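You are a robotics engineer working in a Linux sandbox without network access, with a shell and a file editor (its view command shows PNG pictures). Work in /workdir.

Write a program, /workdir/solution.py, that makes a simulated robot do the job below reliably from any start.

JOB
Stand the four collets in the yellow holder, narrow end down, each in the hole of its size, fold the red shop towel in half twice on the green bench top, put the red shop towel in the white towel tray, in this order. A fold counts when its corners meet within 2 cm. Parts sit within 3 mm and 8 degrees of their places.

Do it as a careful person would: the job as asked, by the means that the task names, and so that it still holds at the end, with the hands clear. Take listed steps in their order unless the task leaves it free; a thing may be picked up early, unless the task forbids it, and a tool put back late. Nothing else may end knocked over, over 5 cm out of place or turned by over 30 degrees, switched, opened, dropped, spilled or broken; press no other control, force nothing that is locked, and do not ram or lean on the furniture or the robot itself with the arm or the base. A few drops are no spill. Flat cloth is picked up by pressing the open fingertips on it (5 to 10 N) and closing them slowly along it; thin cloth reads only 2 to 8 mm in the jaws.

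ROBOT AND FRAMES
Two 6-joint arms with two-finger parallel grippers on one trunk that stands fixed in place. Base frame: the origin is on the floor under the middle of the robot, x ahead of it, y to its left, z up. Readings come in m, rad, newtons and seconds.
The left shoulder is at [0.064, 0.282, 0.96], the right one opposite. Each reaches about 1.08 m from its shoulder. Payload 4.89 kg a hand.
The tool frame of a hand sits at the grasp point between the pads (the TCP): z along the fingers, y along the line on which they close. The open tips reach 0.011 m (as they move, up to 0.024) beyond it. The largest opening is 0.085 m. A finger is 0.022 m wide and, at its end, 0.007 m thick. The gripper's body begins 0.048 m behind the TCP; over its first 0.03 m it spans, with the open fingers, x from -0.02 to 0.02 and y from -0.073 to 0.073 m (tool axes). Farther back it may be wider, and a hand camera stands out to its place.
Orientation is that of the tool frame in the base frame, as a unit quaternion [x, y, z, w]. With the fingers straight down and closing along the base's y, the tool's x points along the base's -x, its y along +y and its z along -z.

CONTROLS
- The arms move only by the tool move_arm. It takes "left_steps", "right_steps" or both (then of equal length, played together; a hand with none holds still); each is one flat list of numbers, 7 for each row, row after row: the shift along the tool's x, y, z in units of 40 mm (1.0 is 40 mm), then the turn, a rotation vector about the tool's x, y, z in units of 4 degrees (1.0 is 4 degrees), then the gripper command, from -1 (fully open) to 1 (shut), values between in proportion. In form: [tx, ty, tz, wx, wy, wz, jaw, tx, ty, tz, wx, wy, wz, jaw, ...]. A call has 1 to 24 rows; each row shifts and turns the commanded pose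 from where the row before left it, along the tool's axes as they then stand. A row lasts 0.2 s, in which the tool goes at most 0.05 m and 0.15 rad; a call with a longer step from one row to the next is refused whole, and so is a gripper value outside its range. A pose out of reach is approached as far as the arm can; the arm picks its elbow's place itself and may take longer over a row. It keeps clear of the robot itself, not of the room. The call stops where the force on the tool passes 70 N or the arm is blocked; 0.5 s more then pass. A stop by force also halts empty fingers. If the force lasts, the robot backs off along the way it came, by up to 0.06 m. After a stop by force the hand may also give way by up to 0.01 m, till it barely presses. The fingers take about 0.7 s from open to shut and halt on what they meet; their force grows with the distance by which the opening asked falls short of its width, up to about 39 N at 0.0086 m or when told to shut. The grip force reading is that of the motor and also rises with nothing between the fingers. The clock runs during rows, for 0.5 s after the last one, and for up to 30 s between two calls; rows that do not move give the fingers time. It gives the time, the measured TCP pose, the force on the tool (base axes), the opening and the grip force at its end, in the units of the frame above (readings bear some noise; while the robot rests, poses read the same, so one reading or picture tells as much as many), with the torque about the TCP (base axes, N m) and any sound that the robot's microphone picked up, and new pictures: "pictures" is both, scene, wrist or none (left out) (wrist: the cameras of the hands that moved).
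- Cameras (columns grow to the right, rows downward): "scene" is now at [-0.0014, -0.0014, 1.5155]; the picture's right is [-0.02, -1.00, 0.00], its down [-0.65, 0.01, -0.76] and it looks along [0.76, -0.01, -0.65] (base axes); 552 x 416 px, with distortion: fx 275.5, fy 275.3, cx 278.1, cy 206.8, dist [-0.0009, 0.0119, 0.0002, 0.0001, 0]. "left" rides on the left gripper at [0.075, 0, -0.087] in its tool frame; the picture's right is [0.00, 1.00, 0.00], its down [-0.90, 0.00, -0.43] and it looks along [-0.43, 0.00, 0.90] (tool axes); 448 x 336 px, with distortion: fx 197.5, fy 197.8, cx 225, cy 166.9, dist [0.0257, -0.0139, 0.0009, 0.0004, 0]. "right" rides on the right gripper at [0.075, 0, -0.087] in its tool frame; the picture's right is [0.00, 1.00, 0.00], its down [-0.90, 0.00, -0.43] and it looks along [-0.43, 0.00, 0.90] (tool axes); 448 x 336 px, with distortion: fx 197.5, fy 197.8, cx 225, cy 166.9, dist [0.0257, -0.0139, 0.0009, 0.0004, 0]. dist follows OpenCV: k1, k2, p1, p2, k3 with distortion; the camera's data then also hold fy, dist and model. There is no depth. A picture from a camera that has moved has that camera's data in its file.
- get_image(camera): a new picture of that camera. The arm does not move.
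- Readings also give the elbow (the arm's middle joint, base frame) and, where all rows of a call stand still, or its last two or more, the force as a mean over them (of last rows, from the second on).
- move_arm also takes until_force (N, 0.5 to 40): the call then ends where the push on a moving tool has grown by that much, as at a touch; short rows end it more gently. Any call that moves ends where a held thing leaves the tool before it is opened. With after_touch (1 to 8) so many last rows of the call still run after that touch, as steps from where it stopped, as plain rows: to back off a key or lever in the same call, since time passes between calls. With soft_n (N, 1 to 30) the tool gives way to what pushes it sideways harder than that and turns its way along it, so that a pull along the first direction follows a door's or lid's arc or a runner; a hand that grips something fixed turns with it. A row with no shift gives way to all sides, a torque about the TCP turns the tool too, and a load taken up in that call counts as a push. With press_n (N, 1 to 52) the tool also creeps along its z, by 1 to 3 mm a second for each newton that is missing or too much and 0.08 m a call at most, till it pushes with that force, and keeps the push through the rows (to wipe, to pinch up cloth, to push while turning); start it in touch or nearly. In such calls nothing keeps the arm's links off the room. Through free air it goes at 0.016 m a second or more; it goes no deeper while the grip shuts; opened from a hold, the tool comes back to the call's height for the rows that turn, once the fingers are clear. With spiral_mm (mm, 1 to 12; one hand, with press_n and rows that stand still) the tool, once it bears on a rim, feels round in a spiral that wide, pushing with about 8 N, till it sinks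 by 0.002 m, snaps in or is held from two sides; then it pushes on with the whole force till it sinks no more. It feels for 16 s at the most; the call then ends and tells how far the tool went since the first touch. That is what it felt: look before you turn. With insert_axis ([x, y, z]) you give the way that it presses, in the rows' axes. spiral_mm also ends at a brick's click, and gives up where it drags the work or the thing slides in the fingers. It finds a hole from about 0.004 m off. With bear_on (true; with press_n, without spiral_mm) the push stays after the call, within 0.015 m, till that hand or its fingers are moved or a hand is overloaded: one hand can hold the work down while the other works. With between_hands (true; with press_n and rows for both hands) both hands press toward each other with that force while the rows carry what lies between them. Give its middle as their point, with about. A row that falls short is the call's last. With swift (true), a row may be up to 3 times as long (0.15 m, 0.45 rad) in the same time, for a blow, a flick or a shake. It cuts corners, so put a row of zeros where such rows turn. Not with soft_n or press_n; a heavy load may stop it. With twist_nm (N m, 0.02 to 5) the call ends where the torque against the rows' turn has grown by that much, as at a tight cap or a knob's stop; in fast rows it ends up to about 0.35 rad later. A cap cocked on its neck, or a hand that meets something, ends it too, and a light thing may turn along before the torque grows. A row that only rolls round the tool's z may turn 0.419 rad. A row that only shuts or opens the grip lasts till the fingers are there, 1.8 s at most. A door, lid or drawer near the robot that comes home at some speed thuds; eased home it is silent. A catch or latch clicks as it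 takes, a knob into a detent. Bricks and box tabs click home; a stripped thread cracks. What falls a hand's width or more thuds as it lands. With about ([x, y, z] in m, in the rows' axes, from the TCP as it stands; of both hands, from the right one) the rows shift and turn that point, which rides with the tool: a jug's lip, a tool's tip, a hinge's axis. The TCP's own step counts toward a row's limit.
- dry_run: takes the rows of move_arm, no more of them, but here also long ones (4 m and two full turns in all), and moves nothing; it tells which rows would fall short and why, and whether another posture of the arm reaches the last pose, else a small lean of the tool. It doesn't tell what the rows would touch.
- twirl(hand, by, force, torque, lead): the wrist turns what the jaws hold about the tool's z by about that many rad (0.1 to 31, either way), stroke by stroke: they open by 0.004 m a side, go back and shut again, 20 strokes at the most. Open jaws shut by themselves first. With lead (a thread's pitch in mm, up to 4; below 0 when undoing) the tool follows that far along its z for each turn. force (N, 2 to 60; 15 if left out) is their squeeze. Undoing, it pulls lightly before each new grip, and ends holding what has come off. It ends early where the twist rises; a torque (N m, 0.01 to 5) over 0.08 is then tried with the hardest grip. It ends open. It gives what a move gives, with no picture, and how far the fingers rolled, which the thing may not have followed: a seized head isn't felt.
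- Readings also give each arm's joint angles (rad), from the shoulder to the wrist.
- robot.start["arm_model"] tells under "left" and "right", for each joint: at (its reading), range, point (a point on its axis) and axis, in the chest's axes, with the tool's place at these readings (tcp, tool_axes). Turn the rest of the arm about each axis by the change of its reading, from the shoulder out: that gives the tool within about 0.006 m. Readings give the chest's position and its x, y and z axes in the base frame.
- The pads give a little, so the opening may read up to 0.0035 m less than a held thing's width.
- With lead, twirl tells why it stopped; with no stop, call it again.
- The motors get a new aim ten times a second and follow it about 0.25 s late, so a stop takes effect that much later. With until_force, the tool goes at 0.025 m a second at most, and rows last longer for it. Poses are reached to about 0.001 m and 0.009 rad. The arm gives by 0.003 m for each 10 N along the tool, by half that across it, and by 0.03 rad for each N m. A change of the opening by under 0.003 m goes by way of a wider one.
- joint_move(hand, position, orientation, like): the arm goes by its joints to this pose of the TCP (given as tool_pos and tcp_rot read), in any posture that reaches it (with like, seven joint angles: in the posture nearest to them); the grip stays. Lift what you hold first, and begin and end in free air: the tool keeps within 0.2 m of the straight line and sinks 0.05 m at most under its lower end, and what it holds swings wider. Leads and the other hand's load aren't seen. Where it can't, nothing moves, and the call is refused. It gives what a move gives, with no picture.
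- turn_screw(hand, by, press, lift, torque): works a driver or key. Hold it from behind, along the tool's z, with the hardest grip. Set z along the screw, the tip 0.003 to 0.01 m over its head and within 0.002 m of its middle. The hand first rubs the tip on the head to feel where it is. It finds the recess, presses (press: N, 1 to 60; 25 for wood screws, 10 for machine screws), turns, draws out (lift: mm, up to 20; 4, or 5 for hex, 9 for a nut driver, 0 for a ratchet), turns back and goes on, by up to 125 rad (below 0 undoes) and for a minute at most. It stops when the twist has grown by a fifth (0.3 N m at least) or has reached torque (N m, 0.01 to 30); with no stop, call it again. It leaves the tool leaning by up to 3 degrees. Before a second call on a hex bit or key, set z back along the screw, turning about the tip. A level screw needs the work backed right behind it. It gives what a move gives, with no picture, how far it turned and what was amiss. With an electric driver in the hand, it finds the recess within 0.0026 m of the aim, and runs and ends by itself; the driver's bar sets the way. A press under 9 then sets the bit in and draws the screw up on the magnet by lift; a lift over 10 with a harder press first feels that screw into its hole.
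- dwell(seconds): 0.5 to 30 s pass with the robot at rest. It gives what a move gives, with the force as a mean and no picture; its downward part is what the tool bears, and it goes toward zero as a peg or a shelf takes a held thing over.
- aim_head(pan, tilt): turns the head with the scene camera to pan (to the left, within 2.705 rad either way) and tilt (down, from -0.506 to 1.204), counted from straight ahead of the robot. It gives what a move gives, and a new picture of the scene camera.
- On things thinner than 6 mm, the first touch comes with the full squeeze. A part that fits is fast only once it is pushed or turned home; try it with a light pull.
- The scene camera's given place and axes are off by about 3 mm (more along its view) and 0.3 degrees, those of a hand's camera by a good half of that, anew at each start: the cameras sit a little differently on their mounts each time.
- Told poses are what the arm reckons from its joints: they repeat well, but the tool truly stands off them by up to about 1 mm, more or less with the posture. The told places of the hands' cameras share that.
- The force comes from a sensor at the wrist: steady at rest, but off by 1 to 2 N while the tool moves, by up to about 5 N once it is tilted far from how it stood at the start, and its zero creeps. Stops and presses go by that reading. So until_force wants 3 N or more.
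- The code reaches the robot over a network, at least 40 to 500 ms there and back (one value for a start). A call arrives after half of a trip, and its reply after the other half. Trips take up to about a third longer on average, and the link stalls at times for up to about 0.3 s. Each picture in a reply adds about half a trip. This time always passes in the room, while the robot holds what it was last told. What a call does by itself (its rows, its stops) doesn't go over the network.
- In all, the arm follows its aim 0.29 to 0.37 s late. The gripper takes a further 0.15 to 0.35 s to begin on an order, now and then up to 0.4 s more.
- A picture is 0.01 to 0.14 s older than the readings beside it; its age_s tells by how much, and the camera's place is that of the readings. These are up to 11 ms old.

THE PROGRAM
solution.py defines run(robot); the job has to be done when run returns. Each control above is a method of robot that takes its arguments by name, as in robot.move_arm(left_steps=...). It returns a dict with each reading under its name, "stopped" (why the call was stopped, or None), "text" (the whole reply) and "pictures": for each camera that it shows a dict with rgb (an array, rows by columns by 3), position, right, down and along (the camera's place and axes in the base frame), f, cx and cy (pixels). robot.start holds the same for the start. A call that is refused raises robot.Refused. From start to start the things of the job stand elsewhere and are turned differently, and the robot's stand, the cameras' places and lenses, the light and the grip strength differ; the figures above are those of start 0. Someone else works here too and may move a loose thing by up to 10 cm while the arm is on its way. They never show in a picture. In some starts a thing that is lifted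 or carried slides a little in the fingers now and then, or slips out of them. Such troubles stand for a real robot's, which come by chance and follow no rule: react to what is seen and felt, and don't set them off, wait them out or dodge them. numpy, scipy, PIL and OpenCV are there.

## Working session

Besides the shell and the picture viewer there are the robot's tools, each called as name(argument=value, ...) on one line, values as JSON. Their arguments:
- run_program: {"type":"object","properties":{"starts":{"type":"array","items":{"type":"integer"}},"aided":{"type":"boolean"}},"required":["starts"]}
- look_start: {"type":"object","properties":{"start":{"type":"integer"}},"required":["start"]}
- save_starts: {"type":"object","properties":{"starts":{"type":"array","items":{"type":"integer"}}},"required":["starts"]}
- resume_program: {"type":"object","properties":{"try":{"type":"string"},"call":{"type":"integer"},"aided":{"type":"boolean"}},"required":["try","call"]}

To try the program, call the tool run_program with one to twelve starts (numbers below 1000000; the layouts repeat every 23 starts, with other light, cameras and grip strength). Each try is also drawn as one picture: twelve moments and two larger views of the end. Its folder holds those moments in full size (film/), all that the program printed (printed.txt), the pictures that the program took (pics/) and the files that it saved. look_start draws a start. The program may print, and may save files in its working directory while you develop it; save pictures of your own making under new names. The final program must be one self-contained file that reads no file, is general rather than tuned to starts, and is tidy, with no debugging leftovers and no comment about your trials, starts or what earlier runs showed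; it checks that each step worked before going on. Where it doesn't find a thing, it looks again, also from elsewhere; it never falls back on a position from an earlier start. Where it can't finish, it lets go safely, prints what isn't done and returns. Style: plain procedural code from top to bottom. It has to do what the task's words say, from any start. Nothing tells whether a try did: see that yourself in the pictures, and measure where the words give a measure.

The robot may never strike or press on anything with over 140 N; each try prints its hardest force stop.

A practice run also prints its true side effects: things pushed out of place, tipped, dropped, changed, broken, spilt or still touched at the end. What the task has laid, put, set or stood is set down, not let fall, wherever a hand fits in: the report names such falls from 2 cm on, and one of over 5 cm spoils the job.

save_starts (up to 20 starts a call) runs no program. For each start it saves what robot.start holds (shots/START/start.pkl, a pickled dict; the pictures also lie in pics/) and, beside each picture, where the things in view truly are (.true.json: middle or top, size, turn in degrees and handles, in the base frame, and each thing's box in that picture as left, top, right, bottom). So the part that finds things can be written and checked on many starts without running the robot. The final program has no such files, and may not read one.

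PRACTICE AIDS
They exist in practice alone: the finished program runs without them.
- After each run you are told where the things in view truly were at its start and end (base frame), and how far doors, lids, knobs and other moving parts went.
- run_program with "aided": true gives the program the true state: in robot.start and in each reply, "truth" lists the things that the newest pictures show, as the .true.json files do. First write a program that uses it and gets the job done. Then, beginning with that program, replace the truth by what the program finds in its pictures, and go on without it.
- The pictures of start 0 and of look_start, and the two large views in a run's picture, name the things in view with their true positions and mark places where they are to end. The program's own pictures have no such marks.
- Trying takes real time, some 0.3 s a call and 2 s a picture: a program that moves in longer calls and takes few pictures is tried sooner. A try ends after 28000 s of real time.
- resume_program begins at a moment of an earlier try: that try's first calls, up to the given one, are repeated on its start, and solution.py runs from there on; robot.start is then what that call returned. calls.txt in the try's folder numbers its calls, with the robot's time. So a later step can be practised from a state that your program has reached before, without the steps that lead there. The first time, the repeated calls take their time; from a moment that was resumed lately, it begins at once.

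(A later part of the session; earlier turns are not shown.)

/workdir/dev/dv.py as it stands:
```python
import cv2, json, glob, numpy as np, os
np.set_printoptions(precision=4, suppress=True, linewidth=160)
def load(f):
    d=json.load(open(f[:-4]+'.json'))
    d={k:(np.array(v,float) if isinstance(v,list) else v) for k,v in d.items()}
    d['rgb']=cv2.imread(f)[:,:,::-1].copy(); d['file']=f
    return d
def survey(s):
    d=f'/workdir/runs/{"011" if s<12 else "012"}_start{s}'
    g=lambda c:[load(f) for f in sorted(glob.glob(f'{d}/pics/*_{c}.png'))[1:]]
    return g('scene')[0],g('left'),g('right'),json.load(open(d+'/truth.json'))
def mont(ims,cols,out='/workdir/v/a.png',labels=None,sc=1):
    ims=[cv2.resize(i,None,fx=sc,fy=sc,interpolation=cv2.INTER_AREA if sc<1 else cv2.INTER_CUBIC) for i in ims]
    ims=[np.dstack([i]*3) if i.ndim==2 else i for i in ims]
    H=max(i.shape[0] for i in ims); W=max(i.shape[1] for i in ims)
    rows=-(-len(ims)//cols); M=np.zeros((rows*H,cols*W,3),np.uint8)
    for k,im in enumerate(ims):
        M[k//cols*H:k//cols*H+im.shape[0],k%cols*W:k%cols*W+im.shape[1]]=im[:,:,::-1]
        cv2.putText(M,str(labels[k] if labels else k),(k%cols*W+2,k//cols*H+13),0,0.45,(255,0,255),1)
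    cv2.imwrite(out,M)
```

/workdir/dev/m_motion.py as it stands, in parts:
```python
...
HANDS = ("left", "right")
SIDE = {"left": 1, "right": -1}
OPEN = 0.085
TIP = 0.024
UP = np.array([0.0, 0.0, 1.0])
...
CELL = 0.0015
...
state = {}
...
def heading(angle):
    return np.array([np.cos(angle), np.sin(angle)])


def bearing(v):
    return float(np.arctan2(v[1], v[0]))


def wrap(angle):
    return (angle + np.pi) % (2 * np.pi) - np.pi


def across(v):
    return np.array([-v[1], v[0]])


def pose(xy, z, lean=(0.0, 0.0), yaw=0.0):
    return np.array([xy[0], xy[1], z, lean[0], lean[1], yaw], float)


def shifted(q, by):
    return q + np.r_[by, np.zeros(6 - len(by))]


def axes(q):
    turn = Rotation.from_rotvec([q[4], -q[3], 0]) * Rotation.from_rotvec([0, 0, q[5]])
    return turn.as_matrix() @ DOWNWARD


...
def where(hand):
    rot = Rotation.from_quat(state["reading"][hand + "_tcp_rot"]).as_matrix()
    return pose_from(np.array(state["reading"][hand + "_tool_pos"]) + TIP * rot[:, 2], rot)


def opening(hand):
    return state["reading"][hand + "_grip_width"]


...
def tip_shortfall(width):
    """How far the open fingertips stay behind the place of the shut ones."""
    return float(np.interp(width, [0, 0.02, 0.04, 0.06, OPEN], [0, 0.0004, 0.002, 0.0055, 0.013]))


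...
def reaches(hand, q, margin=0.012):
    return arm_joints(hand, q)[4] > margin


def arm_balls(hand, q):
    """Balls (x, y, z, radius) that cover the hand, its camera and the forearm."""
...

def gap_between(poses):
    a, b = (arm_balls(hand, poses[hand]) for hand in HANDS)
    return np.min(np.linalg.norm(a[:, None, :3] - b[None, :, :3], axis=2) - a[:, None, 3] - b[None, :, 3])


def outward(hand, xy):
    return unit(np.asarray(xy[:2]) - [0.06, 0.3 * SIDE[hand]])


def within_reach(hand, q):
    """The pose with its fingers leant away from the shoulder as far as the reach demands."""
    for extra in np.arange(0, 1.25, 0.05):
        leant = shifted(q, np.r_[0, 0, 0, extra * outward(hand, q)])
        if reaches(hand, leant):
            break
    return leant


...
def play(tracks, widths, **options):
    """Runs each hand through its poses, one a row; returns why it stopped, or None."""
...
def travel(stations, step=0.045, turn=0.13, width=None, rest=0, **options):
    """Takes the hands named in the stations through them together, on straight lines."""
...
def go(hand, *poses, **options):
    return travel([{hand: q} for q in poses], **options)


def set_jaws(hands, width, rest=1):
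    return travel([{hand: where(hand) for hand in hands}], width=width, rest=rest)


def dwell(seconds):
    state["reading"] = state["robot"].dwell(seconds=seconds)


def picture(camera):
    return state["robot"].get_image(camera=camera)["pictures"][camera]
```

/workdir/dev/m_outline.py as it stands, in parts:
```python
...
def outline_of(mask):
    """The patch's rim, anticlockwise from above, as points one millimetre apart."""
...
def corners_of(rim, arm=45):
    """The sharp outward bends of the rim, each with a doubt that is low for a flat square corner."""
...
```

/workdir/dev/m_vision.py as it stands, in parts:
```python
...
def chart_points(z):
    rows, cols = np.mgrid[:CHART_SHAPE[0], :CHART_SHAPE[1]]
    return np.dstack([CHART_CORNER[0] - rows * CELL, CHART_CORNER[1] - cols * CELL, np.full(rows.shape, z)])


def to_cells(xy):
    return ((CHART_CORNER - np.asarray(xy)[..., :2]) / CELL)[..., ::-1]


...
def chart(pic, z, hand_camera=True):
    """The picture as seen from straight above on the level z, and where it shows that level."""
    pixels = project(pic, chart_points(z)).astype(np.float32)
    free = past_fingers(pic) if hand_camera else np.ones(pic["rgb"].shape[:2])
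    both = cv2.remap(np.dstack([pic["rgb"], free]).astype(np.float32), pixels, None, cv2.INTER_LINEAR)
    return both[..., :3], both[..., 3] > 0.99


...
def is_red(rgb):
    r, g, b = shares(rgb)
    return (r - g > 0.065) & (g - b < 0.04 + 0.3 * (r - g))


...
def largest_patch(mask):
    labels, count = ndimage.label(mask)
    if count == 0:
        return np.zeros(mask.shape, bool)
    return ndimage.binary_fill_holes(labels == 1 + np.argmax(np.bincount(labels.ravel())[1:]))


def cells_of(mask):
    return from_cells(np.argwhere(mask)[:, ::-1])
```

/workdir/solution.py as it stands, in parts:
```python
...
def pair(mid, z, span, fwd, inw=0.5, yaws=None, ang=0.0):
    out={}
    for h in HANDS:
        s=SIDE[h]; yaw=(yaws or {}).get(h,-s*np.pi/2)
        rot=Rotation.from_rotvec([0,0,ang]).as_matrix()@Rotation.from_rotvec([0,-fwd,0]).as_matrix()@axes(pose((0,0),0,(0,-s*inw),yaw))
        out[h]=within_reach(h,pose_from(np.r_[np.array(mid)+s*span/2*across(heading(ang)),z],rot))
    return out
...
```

View /workdir/v/a.png

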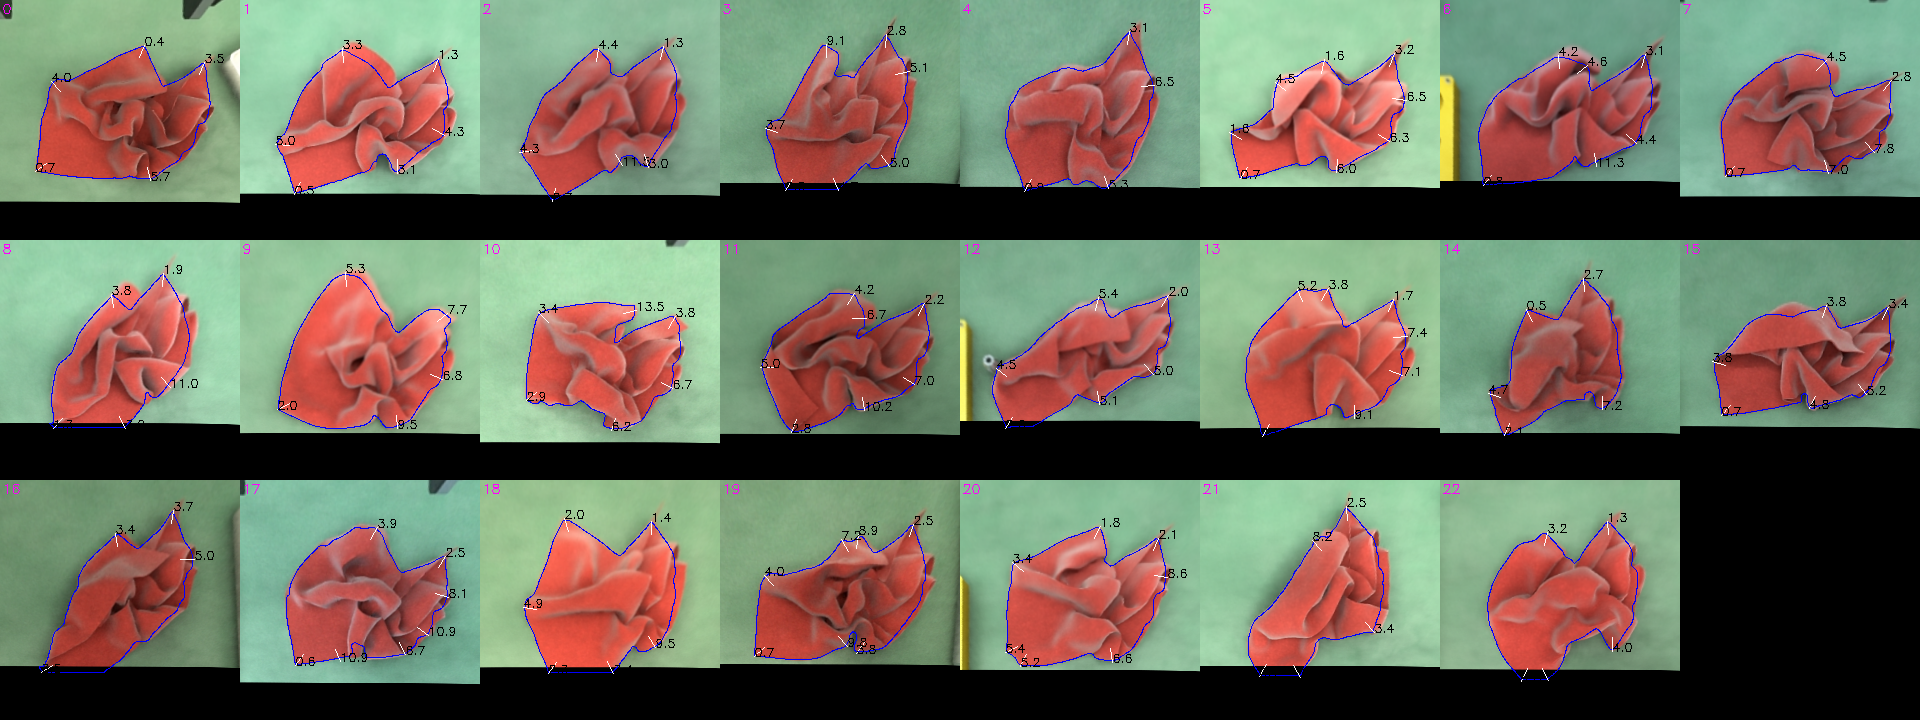

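```bash
cd /workdir; python3 - <<'EOF'
s=open('dev/m_motion.py').read()
s=s.replace('''def gap_between(poses):
    a, b = (arm_balls(hand, poses[hand]) for hand in HANDS)
    return np.min(np.linalg.norm(a[:, None, :3] - b[None, :, :3], axis=2) - a[:, None, 3] - b[None, :, 3])
''','''def ball_gap(a, b):
    return np.min(np.linalg.norm(a[:, None, :3] - b[None, :, :3], axis=2) - a[:, None, 3] - b[None, :, 3], initial=1)


def gap_between(poses):
    return ball_gap(*(arm_balls(hand, poses[hand]) for hand in HANDS))


def headroom(hand, q):
    """How far the arm, but for its fingers, stays from the bench and from what stands on it."""
    balls = arm_balls(hand, q)[1:]
    return min(np.min(balls[:, 2] - balls[:, 3]) - state["bench"], ball_gap(balls, state["obstacles"]))
''')
s=s.replace('''    for extra in np.arange(0, 1.25, 0.05):
        leant = shifted(q, np.r_[0, 0, 0, extra * outward(hand, q)])
        if reaches(hand, leant):
''','''    for part in np.linspace(0, 1, 19):
        leant = pose(q, q[2], (1 - part) * q[3:5] + part * 0.9 * outward(hand, q), q[5])
        if reaches(hand, leant):
''')
s=s.replace('SIDE = {"left": 1, "right": -1}\n','SIDE = {"left": 1, "right": -1}\nOTHER = {"left": "right", "right": "left"}\n')
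open('dev/m_motion.py','w').write(s)
EOF
cat > dev/m_cloth.py <<'EOF'

# ---------------------------------------------------------------- handling cloth
SHORT, LONG = 0.275, 0.40
BITE = 0.022
SCOOP = 0.036


def red_cells(pic, z):
    colours, seen = chart(pic, z)
    return is_red(cv2.GaussianBlur(colours, (0, 0), 0.8)) & seen, seen


def view_towel(middle):
    """Both hand cameras look down on the towel; what stands off the bench shows as their difference."""
    travel([{hand: within_reach(hand, pose((min(middle[0], 0.8), middle[1] + 0.1 * SIDE[hand]), state["bench"] + 0.3,
                                           (0, -0.15 * SIDE[hand]), -SIDE[hand] * np.pi / 2)) for hand in HANDS}],
           width=OPEN, rest=1, pictures="wrist")
    (a, sees_a), (b, sees_b) = (red_cells(state["reading"]["pictures"][hand], state["bench"] + 0.002) for hand in HANDS)
    mask = largest_patch((a | ~sees_a) & (b | ~sees_b) & (a | b))
    raised = cells_of((a ^ b) & sees_a & sees_b)
    rim = outline_of(mask)
    corners = [c for c in corners_of(rim) if c["tip"][0] > state["front"] + 0.006]
    for corner in corners:
        corner["raised"] = np.sum(np.linalg.norm(raised - corner["tip"], axis=1) < 0.04) * CELL ** 2 / 0.08
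        corner["doubt"] += max(corner["raised"] - 0.002, 0) / 0.002
    return {"mask": mask, "rim": rim, "corners": corners, "middle": cells_of(mask).mean(0), "area": mask.sum() * CELL ** 2}


def pinch_poses(hand, xy, inward):
    """Poses, the easiest first, whose jaws close along the given line with both tips on the bench."""
    found = []
    for flip, twist, lean in itertools.product((1, -1), (0, 0.17, -0.17, 0.34, -0.34), np.arange(-0.75, 0.76, 0.125)):
        yaw = wrap(bearing(inward) + flip * np.pi / 2 + twist)
        q = pose(xy, state["bench"] + 0.011 * abs(np.sin(lean)), lean * heading(yaw), yaw)
        if abs(yaw) < 2.6 and reaches(hand, shifted(q, 0.05 * UP), 0.02) and headroom(hand, q) > 0.012:
            found.append((2 * abs(twist) + abs(lean) + 0.05 * abs(yaw + SIDE[hand] * 1.2), q))
    return sorted(found, key=lambda entry: entry[0])


def plan_pinches(corners):
    """The cost and the poses with which the hands named can take their corners together."""
    choices = [pinch_poses(hand, c["tip"] + 0.01 * c["inward"], c["inward"]) for hand, c in corners.items()]
    for choice in sorted(itertools.product(*choices), key=lambda entries: sum(cost for cost, _ in entries))[:300]:
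        poses = {hand: q for hand, (_, q) in zip(corners, choice)}
        if len(poses) == 1 or gap_between(poses) > 0.02:
            return sum(cost for cost, _ in choice), poses
    return np.inf, None


def corner_close_up(pic, corner):
    red, _ = red_cells(pic, state["bench"] + 0.002)
    red &= np.linalg.norm(chart_points(0)[..., :2] - corner["tip"], axis=2) < 0.09
    if red.sum() < 200:
        return None
    near = [c for c in corners_of(outline_of(largest_patch(red)), 35)
            if np.linalg.norm(c["tip"] - corner["tip"]) < 0.025 and c["inward"] @ corner["inward"] > 0.8]
    return min(near, key=lambda c: np.linalg.norm(c["tip"] - corner["tip"]), default=None)


def scoop(hand, q, spot, inward, width=SCOOP):
    """One fingertip pins the cloth at the spot while the other sweeps the loose end up against it."""
    way = across(heading(q[5]))
    way = way * np.sign(way @ inward)
    low = pose(spot - way * width / 2, q[2] - tip_shortfall(width), q[3:5], q[5])
    go(hand, shifted(low, 0.015 * UP), width=width, rest=1)
    go(hand, shifted(low, -0.008 * UP), step=0.0025, until_force=4)
    widths = [width] * 2 + list(np.linspace(width, 0, 8)[1:]) + [0] * 4
    here = where(hand)
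    track = [shifted(here, way * (width - lagging) / 2) for lagging in [width] + widths[:-1]]
    play({hand: track}, {hand: widths}, press_n=7, insert_axis=(axes(here).T @ -UP).tolist())
    return holds_cloth(hand)


def holds_cloth(hand):
    return opening(hand) > 0.0006


def take_corners(corners, poses):
    """Looks at the corners from close by and pinches them; gives the spots held, or None."""
    travel([{hand: shifted(q, 0.06 * UP) for hand, q in poses.items()}], width=OPEN, rest=1)
    for hand, q in poses.items():
        corner = corner_close_up(picture(hand), corners[hand])
        ok = corner is not None and scoop(hand, q, corner["tip"] + BITE * corner["inward"], corner["inward"])
        note_pinch(hand, corners[hand], corner, ok)
        if not ok:
            let_go(poses)
            return False
    return True


def let_go(hands):
    set_jaws(hands, 0.03)
    travel([{hand: within_reach(hand, shifted(where(hand), 0.08 * UP)) for hand in hands}], step=0.02)


def hanging(yaws, x, y, height, span, tilt=0.5):
    """Poses in which the hands hold the cloth up across the robot's front."""
    return {hand: within_reach(hand, pose((x, y + SIDE[hand] * span / 2), state["bench"] + height,
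                                          (0, -SIDE[hand] * tilt * (span > 0)), yaw)) for hand, yaw in yaws.items()}


def farthest(yaws, y, span):
    for x in np.arange(1.2, 0.7, -0.005):
        if all(reaches(hand, q) and np.linalg.norm(q[3:5]) < 0.8 and headroom(hand, q) > 0.012
               for hand, q in hanging(yaws, x, y, 0.015, span).items()):
            break
    return x


def draw_onto_bench(hands, middle):
    """Lets the held cloth hang free in front of the bench, then draws it flat over the bench's edge."""
    held = {hand: where(hand) for hand in hands}
    line = held["left"][:2] - held["right"][:2] if len(hands) == 2 else np.zeros(2)
    span = np.linalg.norm(line)
    turn = bearing(line) - np.pi / 2 if span else 0
    yaws = {hand: np.pi / 2 * np.sign(wrap(q[5] - turn)) for hand, q in held.items()}
    length = LONG - 0.7 * BITE if span else np.hypot(SHORT, LONG) - BITE
    front, lane = state["front"], state["lane"]
    end = min(front + 0.025 + length, farthest(yaws, lane, span))
    travel([{hand: within_reach(hand, shifted(q, 0.07 * UP)) for hand, q in held.items()}], step=0.02)
    travel([hanging(yaws, min(middle[0], 0.85), lane, 0.28, span), hanging(yaws, front + 0.06, lane, length, span),
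            hanging(yaws, front - 0.08, lane, length - 0.03, span), hanging(yaws, front - 0.08, lane, 0.2, span)], step=0.035, pictures="scene")
    travel([hanging(yaws, front - 0.07, lane, 0.04, span)], step=0.035)
    travel([hanging(yaws, x, lane, 0.03, span) for x in np.linspace(front + 0.1, end, 4)], step=0.025)
    rest = front + 0.025 + length - end
    if rest > 0.01:
        travel([hanging(yaws, end - 0.01, lane, 0.05 + 1.3 * rest, span)], step=0.025)
    travel([hanging(yaws, end, lane, 0.015, span)], step=0.025)
    let_go(hands)


def square_ends(view):
    """Pairs of square corners with a whole, straight short hem between them."""
    rim, pairs = view["rim"], []
    for a, b in itertools.permutations([c for c in view["corners"] if c["doubt"] < 2.5], 2):
        length = np.linalg.norm(b["tip"] - a["tip"])
        run = (b["index"] - a["index"]) % len(rim) * 0.001
        if abs(run - SHORT) < 0.03 and run < length + 0.015:
            pairs.append((a, b))
    return pairs


def choose_corners(view):
    options = [dict(zip(HANDS, order)) for pair in square_ends(view) for order in (pair, pair[::-1])
               if order[0]["tip"][1] > order[1]["tip"][1] - 0.05]
    options += [{hand: c} for c in sorted(view["corners"], key=lambda c: c["doubt"])[:4] for hand in HANDS]
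    ranked = []
    for corners in options:
        cost, poses = plan_pinches(corners)
        cost += np.mean([c["doubt"] for c in corners.values()]) - 4 * len(corners)
        cost += 3 * sum(np.linalg.norm(c["tip"] - miss) < 0.02 for c in corners.values() for miss in state["misses"])
        ranked.append((cost, corners, poses))
    return min(ranked, key=lambda entry: entry[0])[1:]


def park(hands):
    travel([{hand: pose((0.55, 0.55 * SIDE[hand]), 1.05, yaw=-SIDE[hand] * 1.2) for hand in hands}])
EOF
cat > dev/dbg.py <<'EOF'


import time, json
np.set_printoptions(precision=3, suppress=True, linewidth=160)
def log(*a):
    with open("log.txt","a") as f: print("%.0f"%state["reading"]["time"],*a,file=f)
def begin(robot):
    state.update(robot=robot, reading=robot.start, bench=0.74, front=0.62, misses=[], obstacles=np.zeros((0,4)))
    if "left_tool_pos" not in robot.start: dwell(0.5)
    state["jaws"] = {h: (opening(h) if opening(h) > 0.012 else 0) for h in HANDS}
def truth(cam="scene"):
    T = state.setdefault("T", {x["name"]: x for x in state["robot"].start.get("truth", [])})
    T.update({x["name"]: x for x in state["reading"].get("truth", [])})
    if cam:
        T.update({x["name"]: x for x in state["robot"].get_image(camera=cam).get("truth", [])})
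    return T
def true_corners(cam=None, tag=""):
    t = truth(cam).get("red shop towel")
    if not t: return np.zeros((0,3))
    log(" towel", tag, t["own_corners"], "top", t["top_z"], "open", t["lies_open"], {k: v for k, v in t.items() if k not in ("name","centre","corners","top_z","own_corners","lies_open","box")} or "")
    return np.array(t["own_corners"])
def true_layout(yb=None, tray=None):
    T=truth(None)
    if yb is None:
        yb=T["green bench top"]["top"][1]; t=T["white towel tray"]; tray=(*(t.get("top") or t.get("centre"))[:2], [v for k,v in t.items() if "yaw" in k or "turn" in k][0])
    u=heading(np.radians(tray[2])); v=across(u)
    rim=np.array([np.array(tray[:2])+a*0.117*u+b*0.145*v for a in np.linspace(-1,1,11) for b in np.linspace(-1,1,11) if max(abs(a),abs(b))>0.99])
    state["obstacles"]=np.array([[x,yb+0.3,0.74+0.035,0.03] for x in np.linspace(0.71,0.89,7)]+[[*p,0.76,0.012] for p in rim])
    lo,hi=rim[:,1].max(), yb+0.27
    state["lane"]=float(np.clip(0,min(lo+0.22,(lo+hi)/2),max(hi-0.21,(lo+hi)/2))); state["tray"]=tray
    log("gap",lo,hi,"lane",state["lane"])
def note_pinch(hand,c0,c,ok):
    log("pinch",hand,c0["tip"],c and (c["tip"],round(np.degrees(c["angle"]))),ok,where(hand),opening(hand),state["reading"][hand+"_grip_force"])
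def show_view(view,tag):
    r=state["reading"]; C=true_corners(None,tag)
    ims=[chart(r["pictures"][h],0.742) for h in HANDS]
    left=(chart_points(0)[...,1]>view["middle"][1])&ims[0][1]|~ims[1][1]
    im=np.ascontiguousarray(np.where(left[...,None],ims[0][0],ims[1][0]).astype(np.uint8))
    P=lambda xy:tuple(np.round(to_cells(xy)).astype(int).tolist())
    cv2.polylines(im,[np.round(to_cells(view["rim"])).astype(np.int32)],True,(0,0,120),1)
    for k in view["corners"]:
        cv2.line(im,P(k["tip"]),P(k["tip"]+0.02*k["inward"]),(255,255,255),1); cv2.putText(im,"%.1f"%k["doubt"],P(k["tip"]),0,0.4,(0,0,0),1)
    for k,c in enumerate(C): cv2.circle(im,P(c),2,(0,0,255),-1); cv2.putText(im,str(k),P(c[:2]-[0.02,0]),0,0.4,(0,0,255),1)
    a=to_cells([1.14,state["lane"]+0.27]).astype(int)
    cv2.imwrite(f"ov_{tag}.png",im[a[1]:a[1]+370,a[0]:a[0]+360,::-1])
    log(" view",tag,"area %.4f"%view["area"],[(c["tip"].round(3).tolist(),round(c["doubt"],1).item(),round(c["raised"]*1000,1).item()) for c in view["corners"] if c["doubt"]<4])
EOF
cat > dev/e11.py <<'EOF'
def run(robot):
    begin(robot); true_layout()
    middle=np.array(truth(None)["red shop towel"]["centre"][:2])
    for k in range(5):
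        view=view_towel(middle); show_view(view,k)
        if k==4: break
        corners,poses=choose_corners(view)
        if len(corners)==1: park([OTHER[h] for h in corners])
        if take_corners(corners,poses):
            draw_onto_bench(list(corners),view["middle"]); state["misses"]=[]
            middle=np.array([0.82,state["lane"]])
        else: state["misses"]+=[c["tip"] for c in corners.values()]
EOF
cat > dev/ovs.py <<'EOF'
import sys; sys.path.insert(0,'/workdir/dev')
from dv import *
# ovs.py scale run [run...] : one row a try
rows=[]
for r in sys.argv[2:]:
    for d in sorted(glob.glob(f'/workdir/runs/{r}*' if '_' not in r else f'/workdir/runs/{r}'),key=lambda d:int(d.split('start')[-1])):
        rows.append((d.split('start')[-1],sorted(glob.glob(d+'/ov_*.png'))))
n=max(len(f) for _,f in rows); ims=[];lab=[]
cols=min(n,int(2000/(360*float(sys.argv[1]))))
for s,fs in rows:
    for k in range(-(-len(fs)//cols)*cols):
        ims.append(cv2.imread(fs[k])[:,:,::-1] if k<len(fs) else np.zeros((8,8,3),np.uint8)); lab.append(s+' '+os.path.basename(fs[k])[3:-4] if k<len(fs) else '')
mont(ims,cols,labels=lab,sc=float(sys.argv[1]))
EOF
cat > mk.sh <<'EOF'
cd /workdir/dev; cat m_motion.py m_vision.py m_outline.py m_cloth.py dbg.py "$@" > ../solution.py; python3 -m py_compile ../solution.py
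EOF
sh mk.sh e11.py; python3 -c "
import json;print([t for t in json.load(open('/workdir/shots/0/pics/000_scene.true.json')) if 'tray' in t['name']])"; ls shots/0/pics
```

```text
000_left.json
000_left.png
000_left.true.json
000_right.json
000_right.png
000_right.true.json
000_scene.json
000_scene.png
000_scene.true.jsonTraceback (most recent call last):
  File "<string>", line 2, in <module>
    import json;print([t for t in json.load(open('/workdir/shots/0/pics/000_scene.true.json')) if 'tray' in t['name']])
                                                                                                            ~^^^^^^^^
TypeError: string indices must be integers, not 'str'
```

```bash
cd /workdir; python3 -c "
import json;d=json.load(open('/workdir/shots/0/pics/000_scene.true.json'));print(d.keys());print([t for v in d.values() if isinstance(v,list) for t in v if 'tray' in t['name'] or 'towel' in t['name']])"
cat > dev/mock.py <<'EOF'
# kinematic stand-in for the robot: catches typos and unreachable rows
import sys, pickle, json, os, numpy as np, cv2
from scipy.spatial.transform import Rotation as Ro
S=int(sys.argv[1]) if len(sys.argv)>1 else 0
G={}; exec(open('/workdir/solution.py').read(),G)
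os.makedirs('/tmp/mock',exist_ok=True); os.chdir('/tmp/mock'); open('log.txt','w').close()
class Refused(Exception): pass
class Robot:
    Refused=Refused
    def __init__(s):
        s.start=pickle.load(open(f'/workdir/shots/{S}/start.pkl','rb'))
        d=json.load(open(f'/workdir/shots/{S}/pics/000_scene.true.json'))
        s.start['truth']=[t for v in d.values() if isinstance(v,list) for t in v]
        s.r=dict(s.start); s.n=0
        s.y=[t for t in s.start['truth'] if 'bench' in t['name']][0]['top'][1]+0.07
    def pic(s,h):
        p=dict(s.start['pictures'][h])
        if h!='scene':
            R=Ro.from_quat(s.r[h+'_tcp_rot']).as_matrix()
            p.update(position=np.array(s.r[h+'_tool_pos'])+R@[0.075,0,-0.087],right=R[:,1],down=R@[-0.903,0,-0.43],along=R@[-0.43,0,0.903])
            u,v=np.meshgrid(np.arange(448),np.arange(336)); xy=G['on_plane'](p,np.dstack([u,v]),0.741).reshape(336,448,2)
            m=(abs(xy[...,0]-0.84)<0.2)&(abs(xy[...,1]-s.y)<0.137)
            p['rgb']=np.where(m[...,None],[200,60,50],[90,160,110]).astype(np.uint8)
        return p
    def get_image(s,camera): return {'pictures':{camera:s.pic(camera)},'truth':s.start['truth']}
    def dwell(s,seconds): s.r=dict(s.r,time=s.r['time']+seconds); return s.r
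    def aim_head(s,pan,tilt): return dict(s.r,pictures={'scene':s.pic('scene')})
    def move_arm(s,**k):
        r=dict(s.r); s.n+=1; r['stopped']=None; hs=[h for h in('left','right') if h+'_steps' in k]
        rows={h:np.array(k[h+'_steps']).reshape(-1,7) for h in hs}; n=len(rows[hs[0]]); assert n<=24 and all(len(v)==n for v in rows.values())
        bad={}
        for i in range(n):
            for h in hs:
                row=rows[h][i]; assert np.linalg.norm(row[:3])*0.04<=0.05 and np.linalg.norm(row[3:6])*np.radians(4)<=0.15,row
                R=Ro.from_quat(r[h+'_tcp_rot']); r[h+'_tool_pos']=np.array(r[h+'_tool_pos'])+R.apply(row[:3]*0.04)
                r[h+'_tcp_rot']=(R*Ro.from_rotvec(row[3:6]*np.radians(4))).as_quat(); r[h+'_grip_width']=max(0.002,(1-row[6])*0.0425)
            Q={}
            for h in ('left','right'):
                R=Ro.from_quat(r[h+'_tcp_rot']).as_matrix(); Q[h]=G['pose_from'](np.array(r[h+'_tool_pos'])+0.024*R[:,2],R)
                for name,v in (('reach',G['arm_joints'](h,Q[h])[4]-0.004),('room',G['headroom'](h,Q[h])-0.004)):
                    if v<0: bad[h+name]=(round(v,3),Q[h].round(2))
            if G['gap_between'](Q)<0.005: bad['gap']=(round(G['gap_between'](Q),3),Q)
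        if bad: print('call',s.n,bad)
        if 'until_force' in k: r['stopped']='touch'
        r['time']+=n*0.2+0.7; s.r=r
        r['pictures']={h:s.pic(h) for h in hs+['scene']} if 'pictures' in k else {}
        return r
rb=Robot(); G['run'](rb); print('calls',rb.n,'time',rb.r['time']); print(open('log.txt').read()[:int(sys.argv[2]) if len(sys.argv)>2 else 1500])
EOF
for s in 0 1; do python3 dev/mock.py $s 900; done
```

```text
dict_keys(['time_s', 'things'])
[{'name': 'red shop towel', 'centre': [0.849, -0.184, 0.755], 'corners': [[0.79, -0.248, 0.758], [0.932, -0.284, 0.773], [0.907, -0.073, 0.76], [0.773, -0.032, 0.741]], 'top_z': 0.79, 'own_corners': [[0.825, -0.226, 0.741], [0.932, -0.284, 0.773], [0.964, -0.197, 0.741], [0.773, -0.032, 0.741]], 'lies_open': 0.32, 'box': [282, 196, 343, 230]}]
call 13 {'leftroom': (np.float64(-0.007), array([ 0.91,  0.12,  0.77, -0.  , -0.5 , -1.57]))}
call 29 {'leftroom': (np.float64(-0.007), array([ 0.91,  0.12,  0.77, -0.  , -0.5 , -1.57]))}
call 45 {'leftroom': (np.float64(-0.007), array([ 0.91,  0.12,  0.77, -0.  , -0.5 , -1.57]))}
call 61 {'leftroom': (np.float64(-0.007), array([ 0.91,  0.12,  0.77,  0.  , -0.5 , -1.57]))}
calls 65 time 154.89999999999998
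0 gap -0.27920153297037864 0.22000000000000003 lane 0.0
4  towel 0 [[0.856, -0.143, 0.741], [0.96, -0.179, 0.777], [0.938, -0.047, 0.741], [0.765, 0.034, 0.741]] top 0.811 open 0.29 
4  view 0 area 0.1075 [([1.04, 0.146], 0.0, 0.0), ([0.64, 0.157], 0.6, 0.1), ([0.64, -0.116], 0.5, 1.0), ([1.04, -0.116], 0.0, 0.7)]
14 pinch left [0.64  0.157] (array([0.64 , 0.158]), 89) True [ 0.656  0.142  0.73  -0.    -0.    -2.357] 0.002 0.1
21 pinch right [ 0.64  -0.116] (array([ 0.64 , -0.117]), 90) True [ 0.656 -0.101  0.73  -0.     0.     2.361] 0.002 0.0
42  towel 1 [[0.856, -0.143, 0.741], [0.96, -0.179, 0.777], [0.938, -0.047, 0.741], [0.765, 0.034, 0.741]] top 0.811 open 0.29 
42  view 1 area 0.1079 [([1.04, 0.157], 0.0, 0.0), ([0.639, 0.156], 0.3, 1.2), ([0.64, -0.116], 0.5, 1.0), ([1.04, -0.116], 0.2, 0.8)]
51 pinch left [0.639 0.156] (array([0.64 , 0.157]), 91) True [ 0.656  0.142  0.73   0.Traceback (most recent call last):
  File "/workdir/dev/mock.py", line 48, in <module>
    rb=Robot(); G['run'](rb); print('calls',rb.n,'time',rb.r['time']); print(open('log.txt').read()[:int(sys.argv[2]) if len(sys.argv)>2 else 1500])
                ~~~~~~~~^^^^
  File "<string>", line 553, in run
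  File "<string>", line 530, in true_layout
KeyError: 'white towel tray'
```

```bash
cd /workdir; sed -i 's/span, tilt=0.5)/span, tilt=0.3)/' dev/m_cloth.py; sed -i 's/    begin(robot); true_layout()/    begin(robot); park(HANDS); truth(); true_layout()/' dev/e11.py
python3 - <<'EOF'
s=open('/workdir/dev/mock.py').read()
s=s.replace("""        s.r=dict(s.start); s.n=0""","""        T=json.load(open(f'/workdir/runs/{"011" if S<12 else "012"}_start{S}/truth.json')); s.start['truth']=list(T.values()) if isinstance(T,dict) else T
        s.r=dict(s.start); s.n=0""")
open('/workdir/dev/mock.py','w').write(s)
EOF
sh mk.sh e11.py; for s in 0 1 15 17; do python3 dev/mock.py $s 60; done
```

```text
calls 66 time 157.2
3 gap -0.30403090495589497 0.12000000000000002 lane -0.08999
calls 66 time 156.79999999999998
3 gap -0.27920153297037864 0.22000000000000003 lane 0.0
6  t
calls 66 time 156.6
3 gap -0.10559850713586676 0.27 lane 0.08220074643206662
6  
calls 66 time 156.79999999999998
3 gap -0.389 0.12000000000000002 lane -0.08999999999999997
6
```

run_program(starts=[1,9,11,15,17,20], aided=true)

```text
start 1: the program ran to its end; ended at 90 s after 36 calls; force stops 0; side effects: none; picture: runs/020_start1/film.png
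truly, at the start (base frame, m): large collet middle [0.742, 0.373, 0.763], turned -153.0 degrees; medium collet middle [0.937, 0.158, 0.76], turned -174.0 degrees; small collet middle [0.744, 0.462, 0.757], turned -78.0 degrees; tiny collet middle [0.67, 0.219, 0.756], turned 106.0 degrees; red shop towel middle [0.872, -0.086, 0.76], its own corners [[0.856, -0.143, 0.741], [0.96, -0.179, 0.777], [0.938, -0.047, 0.741], [0.765, 0.034, 0.741]], 29% lying open; green bench top top [0.97, -0.05, 0.74], turned -90.0 degrees; white towel tray top [0.913, -0.442, 0.744], turned -68.0 degrees
truly, at the end (base frame, m): large collet middle [0.742, 0.373, 0.763], turned -153.0 degrees; medium collet middle [0.937, 0.158, 0.76], turned -174.0 degrees; small collet middle [0.744, 0.462, 0.757], turned -78.0 degrees; tiny collet middle [0.67, 0.219, 0.756], turned 106.0 degrees; red shop towel middle [0.874, -0.087, 0.759], its own corners [[0.856, -0.143, 0.741], [0.959, -0.179, 0.777], [0.939, -0.036, 0.741], [0.781, 0.021, 0.741]], 28% lying open; green bench top top [0.97, -0.05, 0.74], turned -90.0 degrees; white towel tray top [0.913, -0.442, 0.744], turned -68.0 degrees; white towel tray middle [0.913, -0.442, 0.755], turned -68.0 degrees

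start 9: the program ran to its end; ended at 145 s after 55 calls; force stops 0; side effects: none; picture: runs/020_start9/film.png
truly, at the start (base frame, m): large collet middle [0.827, 0.424, 0.763], turned 132.0 degrees; medium collet middle [0.733, 0.582, 0.76], turned -113.0 degrees; small collet middle [0.661, 0.385, 0.757], turned 69.0 degrees; tiny collet middle [0.981, 0.372, 0.756], turned 125.0 degrees; red shop towel middle [0.878, 0.044, 0.757], its own corners [[0.86, -0.007, 0.741], [0.94, -0.068, 0.753], [0.976, 0.08, 0.741], [0.827, 0.178, 0.741]], 33% lying open; green bench top top [0.97, 0.05, 0.74], turned -90.0 degrees; white towel tray top [0.851, -0.362, 0.744], turned -84.0 degrees
truly, at the end (base frame, m): large collet middle [0.827, 0.424, 0.763], turned 132.0 degrees; medium collet middle [0.733, 0.582, 0.76], turned -113.0 degrees; small collet middle [0.661, 0.385, 0.757], turned 69.0 degrees; tiny collet middle [0.981, 0.372, 0.756], turned 125.0 degrees; red shop towel middle [0.931, -0.008, 0.742], its own corners [[0.85, -0.227, 0.741], [0.691, -0.003, 0.741], [0.934, 0.112, 0.741], [1.096, -0.016, 0.742]], 80% lying open; green bench top top [0.97, 0.05, 0.74], turned -90.0 degrees; white towel tray top [0.912, -0.053, 0.746], turned 175.0 degrees; white towel tray middle [0.912, -0.053, 0.757], turned 175.0 degrees

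start 11: the program ran to its end; ended at 104 s after 43 calls; force stops 0; side effects: none; picture: runs/020_start11/film.png
truly, at the start (base frame, m): large collet middle [0.909, 0.33, 0.763], turned 59.0 degrees; medium collet middle [0.836, 0.376, 0.76], turned 121.0 degrees; small collet middle [0.801, 0.317, 0.757], turned 170.0 degrees; tiny collet middle [0.668, 0.4, 0.756], turned -8.0 degrees; red shop towel middle [0.848, -0.044, 0.757], its own corners [[0.829, -0.102, 0.741], [0.929, -0.153, 0.776], [0.929, -0.051, 0.741], [0.777, 0.004, 0.744]], 29% lying open; green bench top top [0.97, -0.05, 0.74], turned -90.0 degrees; white towel tray top [0.918, -0.455, 0.744], turned -66.0 degrees
truly, at the end (base frame, m): large collet middle [0.909, 0.33, 0.763], turned 59.0 degrees; medium collet middle [0.836, 0.376, 0.76], turned 121.0 degrees; small collet middle [0.801, 0.317, 0.757], turned 170.0 degrees; tiny collet middle [0.668, 0.4, 0.756], turned -8.0 degrees; red shop towel middle [0.847, -0.005, 0.744], its own corners [[0.885, 0.003, 0.741], [0.988, 0.03, 0.752], [0.74, 0.192, 0.741], [0.605, -0.068, 0.743]], 78% lying open; green bench top top [0.97, -0.05, 0.74], turned -90.0 degrees; white towel tray top [0.918, -0.455, 0.744], turned -66.0 degrees

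start 15: the program ran to its end; ended at 160 s after 62 calls; force stops 0; side effects: none; picture: runs/020_start15/film.png
truly, at the start (base frame, m): large collet middle [0.915, 0.491, 0.763], turned -46.0 degrees; medium collet middle [0.908, 0.383, 0.76], turned -51.0 degrees; small collet middle [0.717, 0.488, 0.757], turned 31.0 degrees; tiny collet middle [0.848, 0.375, 0.756], turned -143.0 degrees; red shop towel middle [0.906, 0.046, 0.759], its own corners [[0.88, 0.0, 0.741], [0.973, -0.063, 0.776], [0.894, -0.008, 0.783], [0.828, 0.183, 0.741]], 24% lying open; green bench top top [0.97, 0.0, 0.74], turned -90.0 degrees; white towel tray top [0.817, -0.246, 0.744], turned -100.0 degrees
truly, at the end (base frame, m): large collet middle [0.915, 0.491, 0.763], turned -46.0 degrees; medium collet middle [0.908, 0.383, 0.76], turned -51.0 degrees; small collet middle [0.717, 0.488, 0.757], turned 31.0 degrees; tiny collet middle [0.848, 0.375, 0.756], turned -143.0 degrees; red shop towel middle [0.831, 0.075, 0.742], its own corners [[1.083, 0.073, 0.761], [0.838, -0.046, 0.741], [0.597, 0.181, 0.741], [0.723, -0.089, 0.741]], 64% lying open; green bench top top [0.97, 0.0, 0.74], turned -90.0 degrees; white towel tray top [0.817, -0.246, 0.744], turned -100.0 degrees; white towel tray middle [0.817, -0.246, 0.755], turned -100.0 degrees

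start 17: the program ran to its end; ended at 129 s after 46 calls; force stops 0; side effects: none; picture: runs/020_start17/film.png
truly, at the start (base frame, m): large collet middle [0.753, 0.214, 0.763], turned 171.0 degrees; medium collet middle [0.768, 0.426, 0.76], turned 85.0 degrees; small collet middle [0.858, 0.199, 0.757], turned 27.0 degrees; tiny collet middle [0.953, 0.193, 0.756], turned -96.0 degrees; red shop towel middle [0.836, -0.11, 0.758], its own corners [[0.812, -0.151, 0.741], [0.906, -0.213, 0.776], [0.931, -0.112, 0.741], [0.747, 0.008, 0.741]], 30% lying open; green bench top top [0.97, -0.15, 0.74], turned -90.0 degrees; white towel tray top [0.771, -0.506, 0.744], turned -90.0 degrees
truly, at the end (base frame, m): large collet middle [0.753, 0.214, 0.763], turned 171.0 degrees; medium collet middle [0.768, 0.426, 0.76], turned 85.0 degrees; small collet middle [0.858, 0.199, 0.757], turned 27.0 degrees; tiny collet middle [0.953, 0.193, 0.756], turned -96.0 degrees; red shop towel middle [0.857, -0.098, 0.741], its own corners [[0.785, -0.318, 0.741], [0.599, -0.098, 0.74], [0.936, 0.123, 0.741], [1.094, -0.093, 0.753]], 94% lying open; green bench top top [0.97, -0.15, 0.74], turned -90.0 degrees; white towel tray top [0.771, -0.506, 0.744], turned -90.0 degrees; white towel tray middle [0.771, -0.506, 0.755], turned -90.0 degrees

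start 20: the program ran to its end; ended at 195 s after 66 calls; force stops 0; side effects: none; picture: runs/020_start20/film.png
truly, at the start (base frame, m): large collet middle [0.794, 0.436, 0.763], turned 134.0 degrees; medium collet middle [0.756, 0.316, 0.76], turned 79.0 degrees; small collet middle [0.894, 0.323, 0.757], turned -140.0 degrees; tiny collet middle [0.693, 0.493, 0.756], turned -129.0 degrees; red shop towel middle [0.88, 0.026, 0.756], its own corners [[0.865, -0.017, 0.741], [0.968, -0.067, 0.776], [0.996, 0.022, 0.741], [0.806, 0.141, 0.741]], 31% lying open; green bench top top [0.97, -0.05, 0.74], turned -90.0 degrees; white towel tray top [0.909, -0.337, 0.744], turned -113.0 degrees
truly, at the end (base frame, m): large collet middle [0.794, 0.436, 0.763], turned 134.0 degrees; medium collet middle [0.756, 0.316, 0.76], turned 79.0 degrees; small collet middle [0.894, 0.323, 0.757], turned -140.0 degrees; tiny collet middle [0.693, 0.493, 0.756], turned -129.0 degrees; red shop towel middle [0.929, 0.031, 0.742], its own corners [[0.821, 0.057, 0.742], [1.049, 0.035, 0.743], [0.935, -0.168, 0.741], [0.706, 0.007, 0.75]], 64% lying open; green bench top top [0.97, -0.05, 0.74], turned -90.0 degrees; white towel tray top [0.909, -0.337, 0.744], turned -113.0 degrees; white towel tray middle [0.909, -0.337, 0.755], turned -113.0 degrees
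```

```bash
cd /workdir; python3 dev/ovs.py 0.8 020
```

```text
(no output)
```

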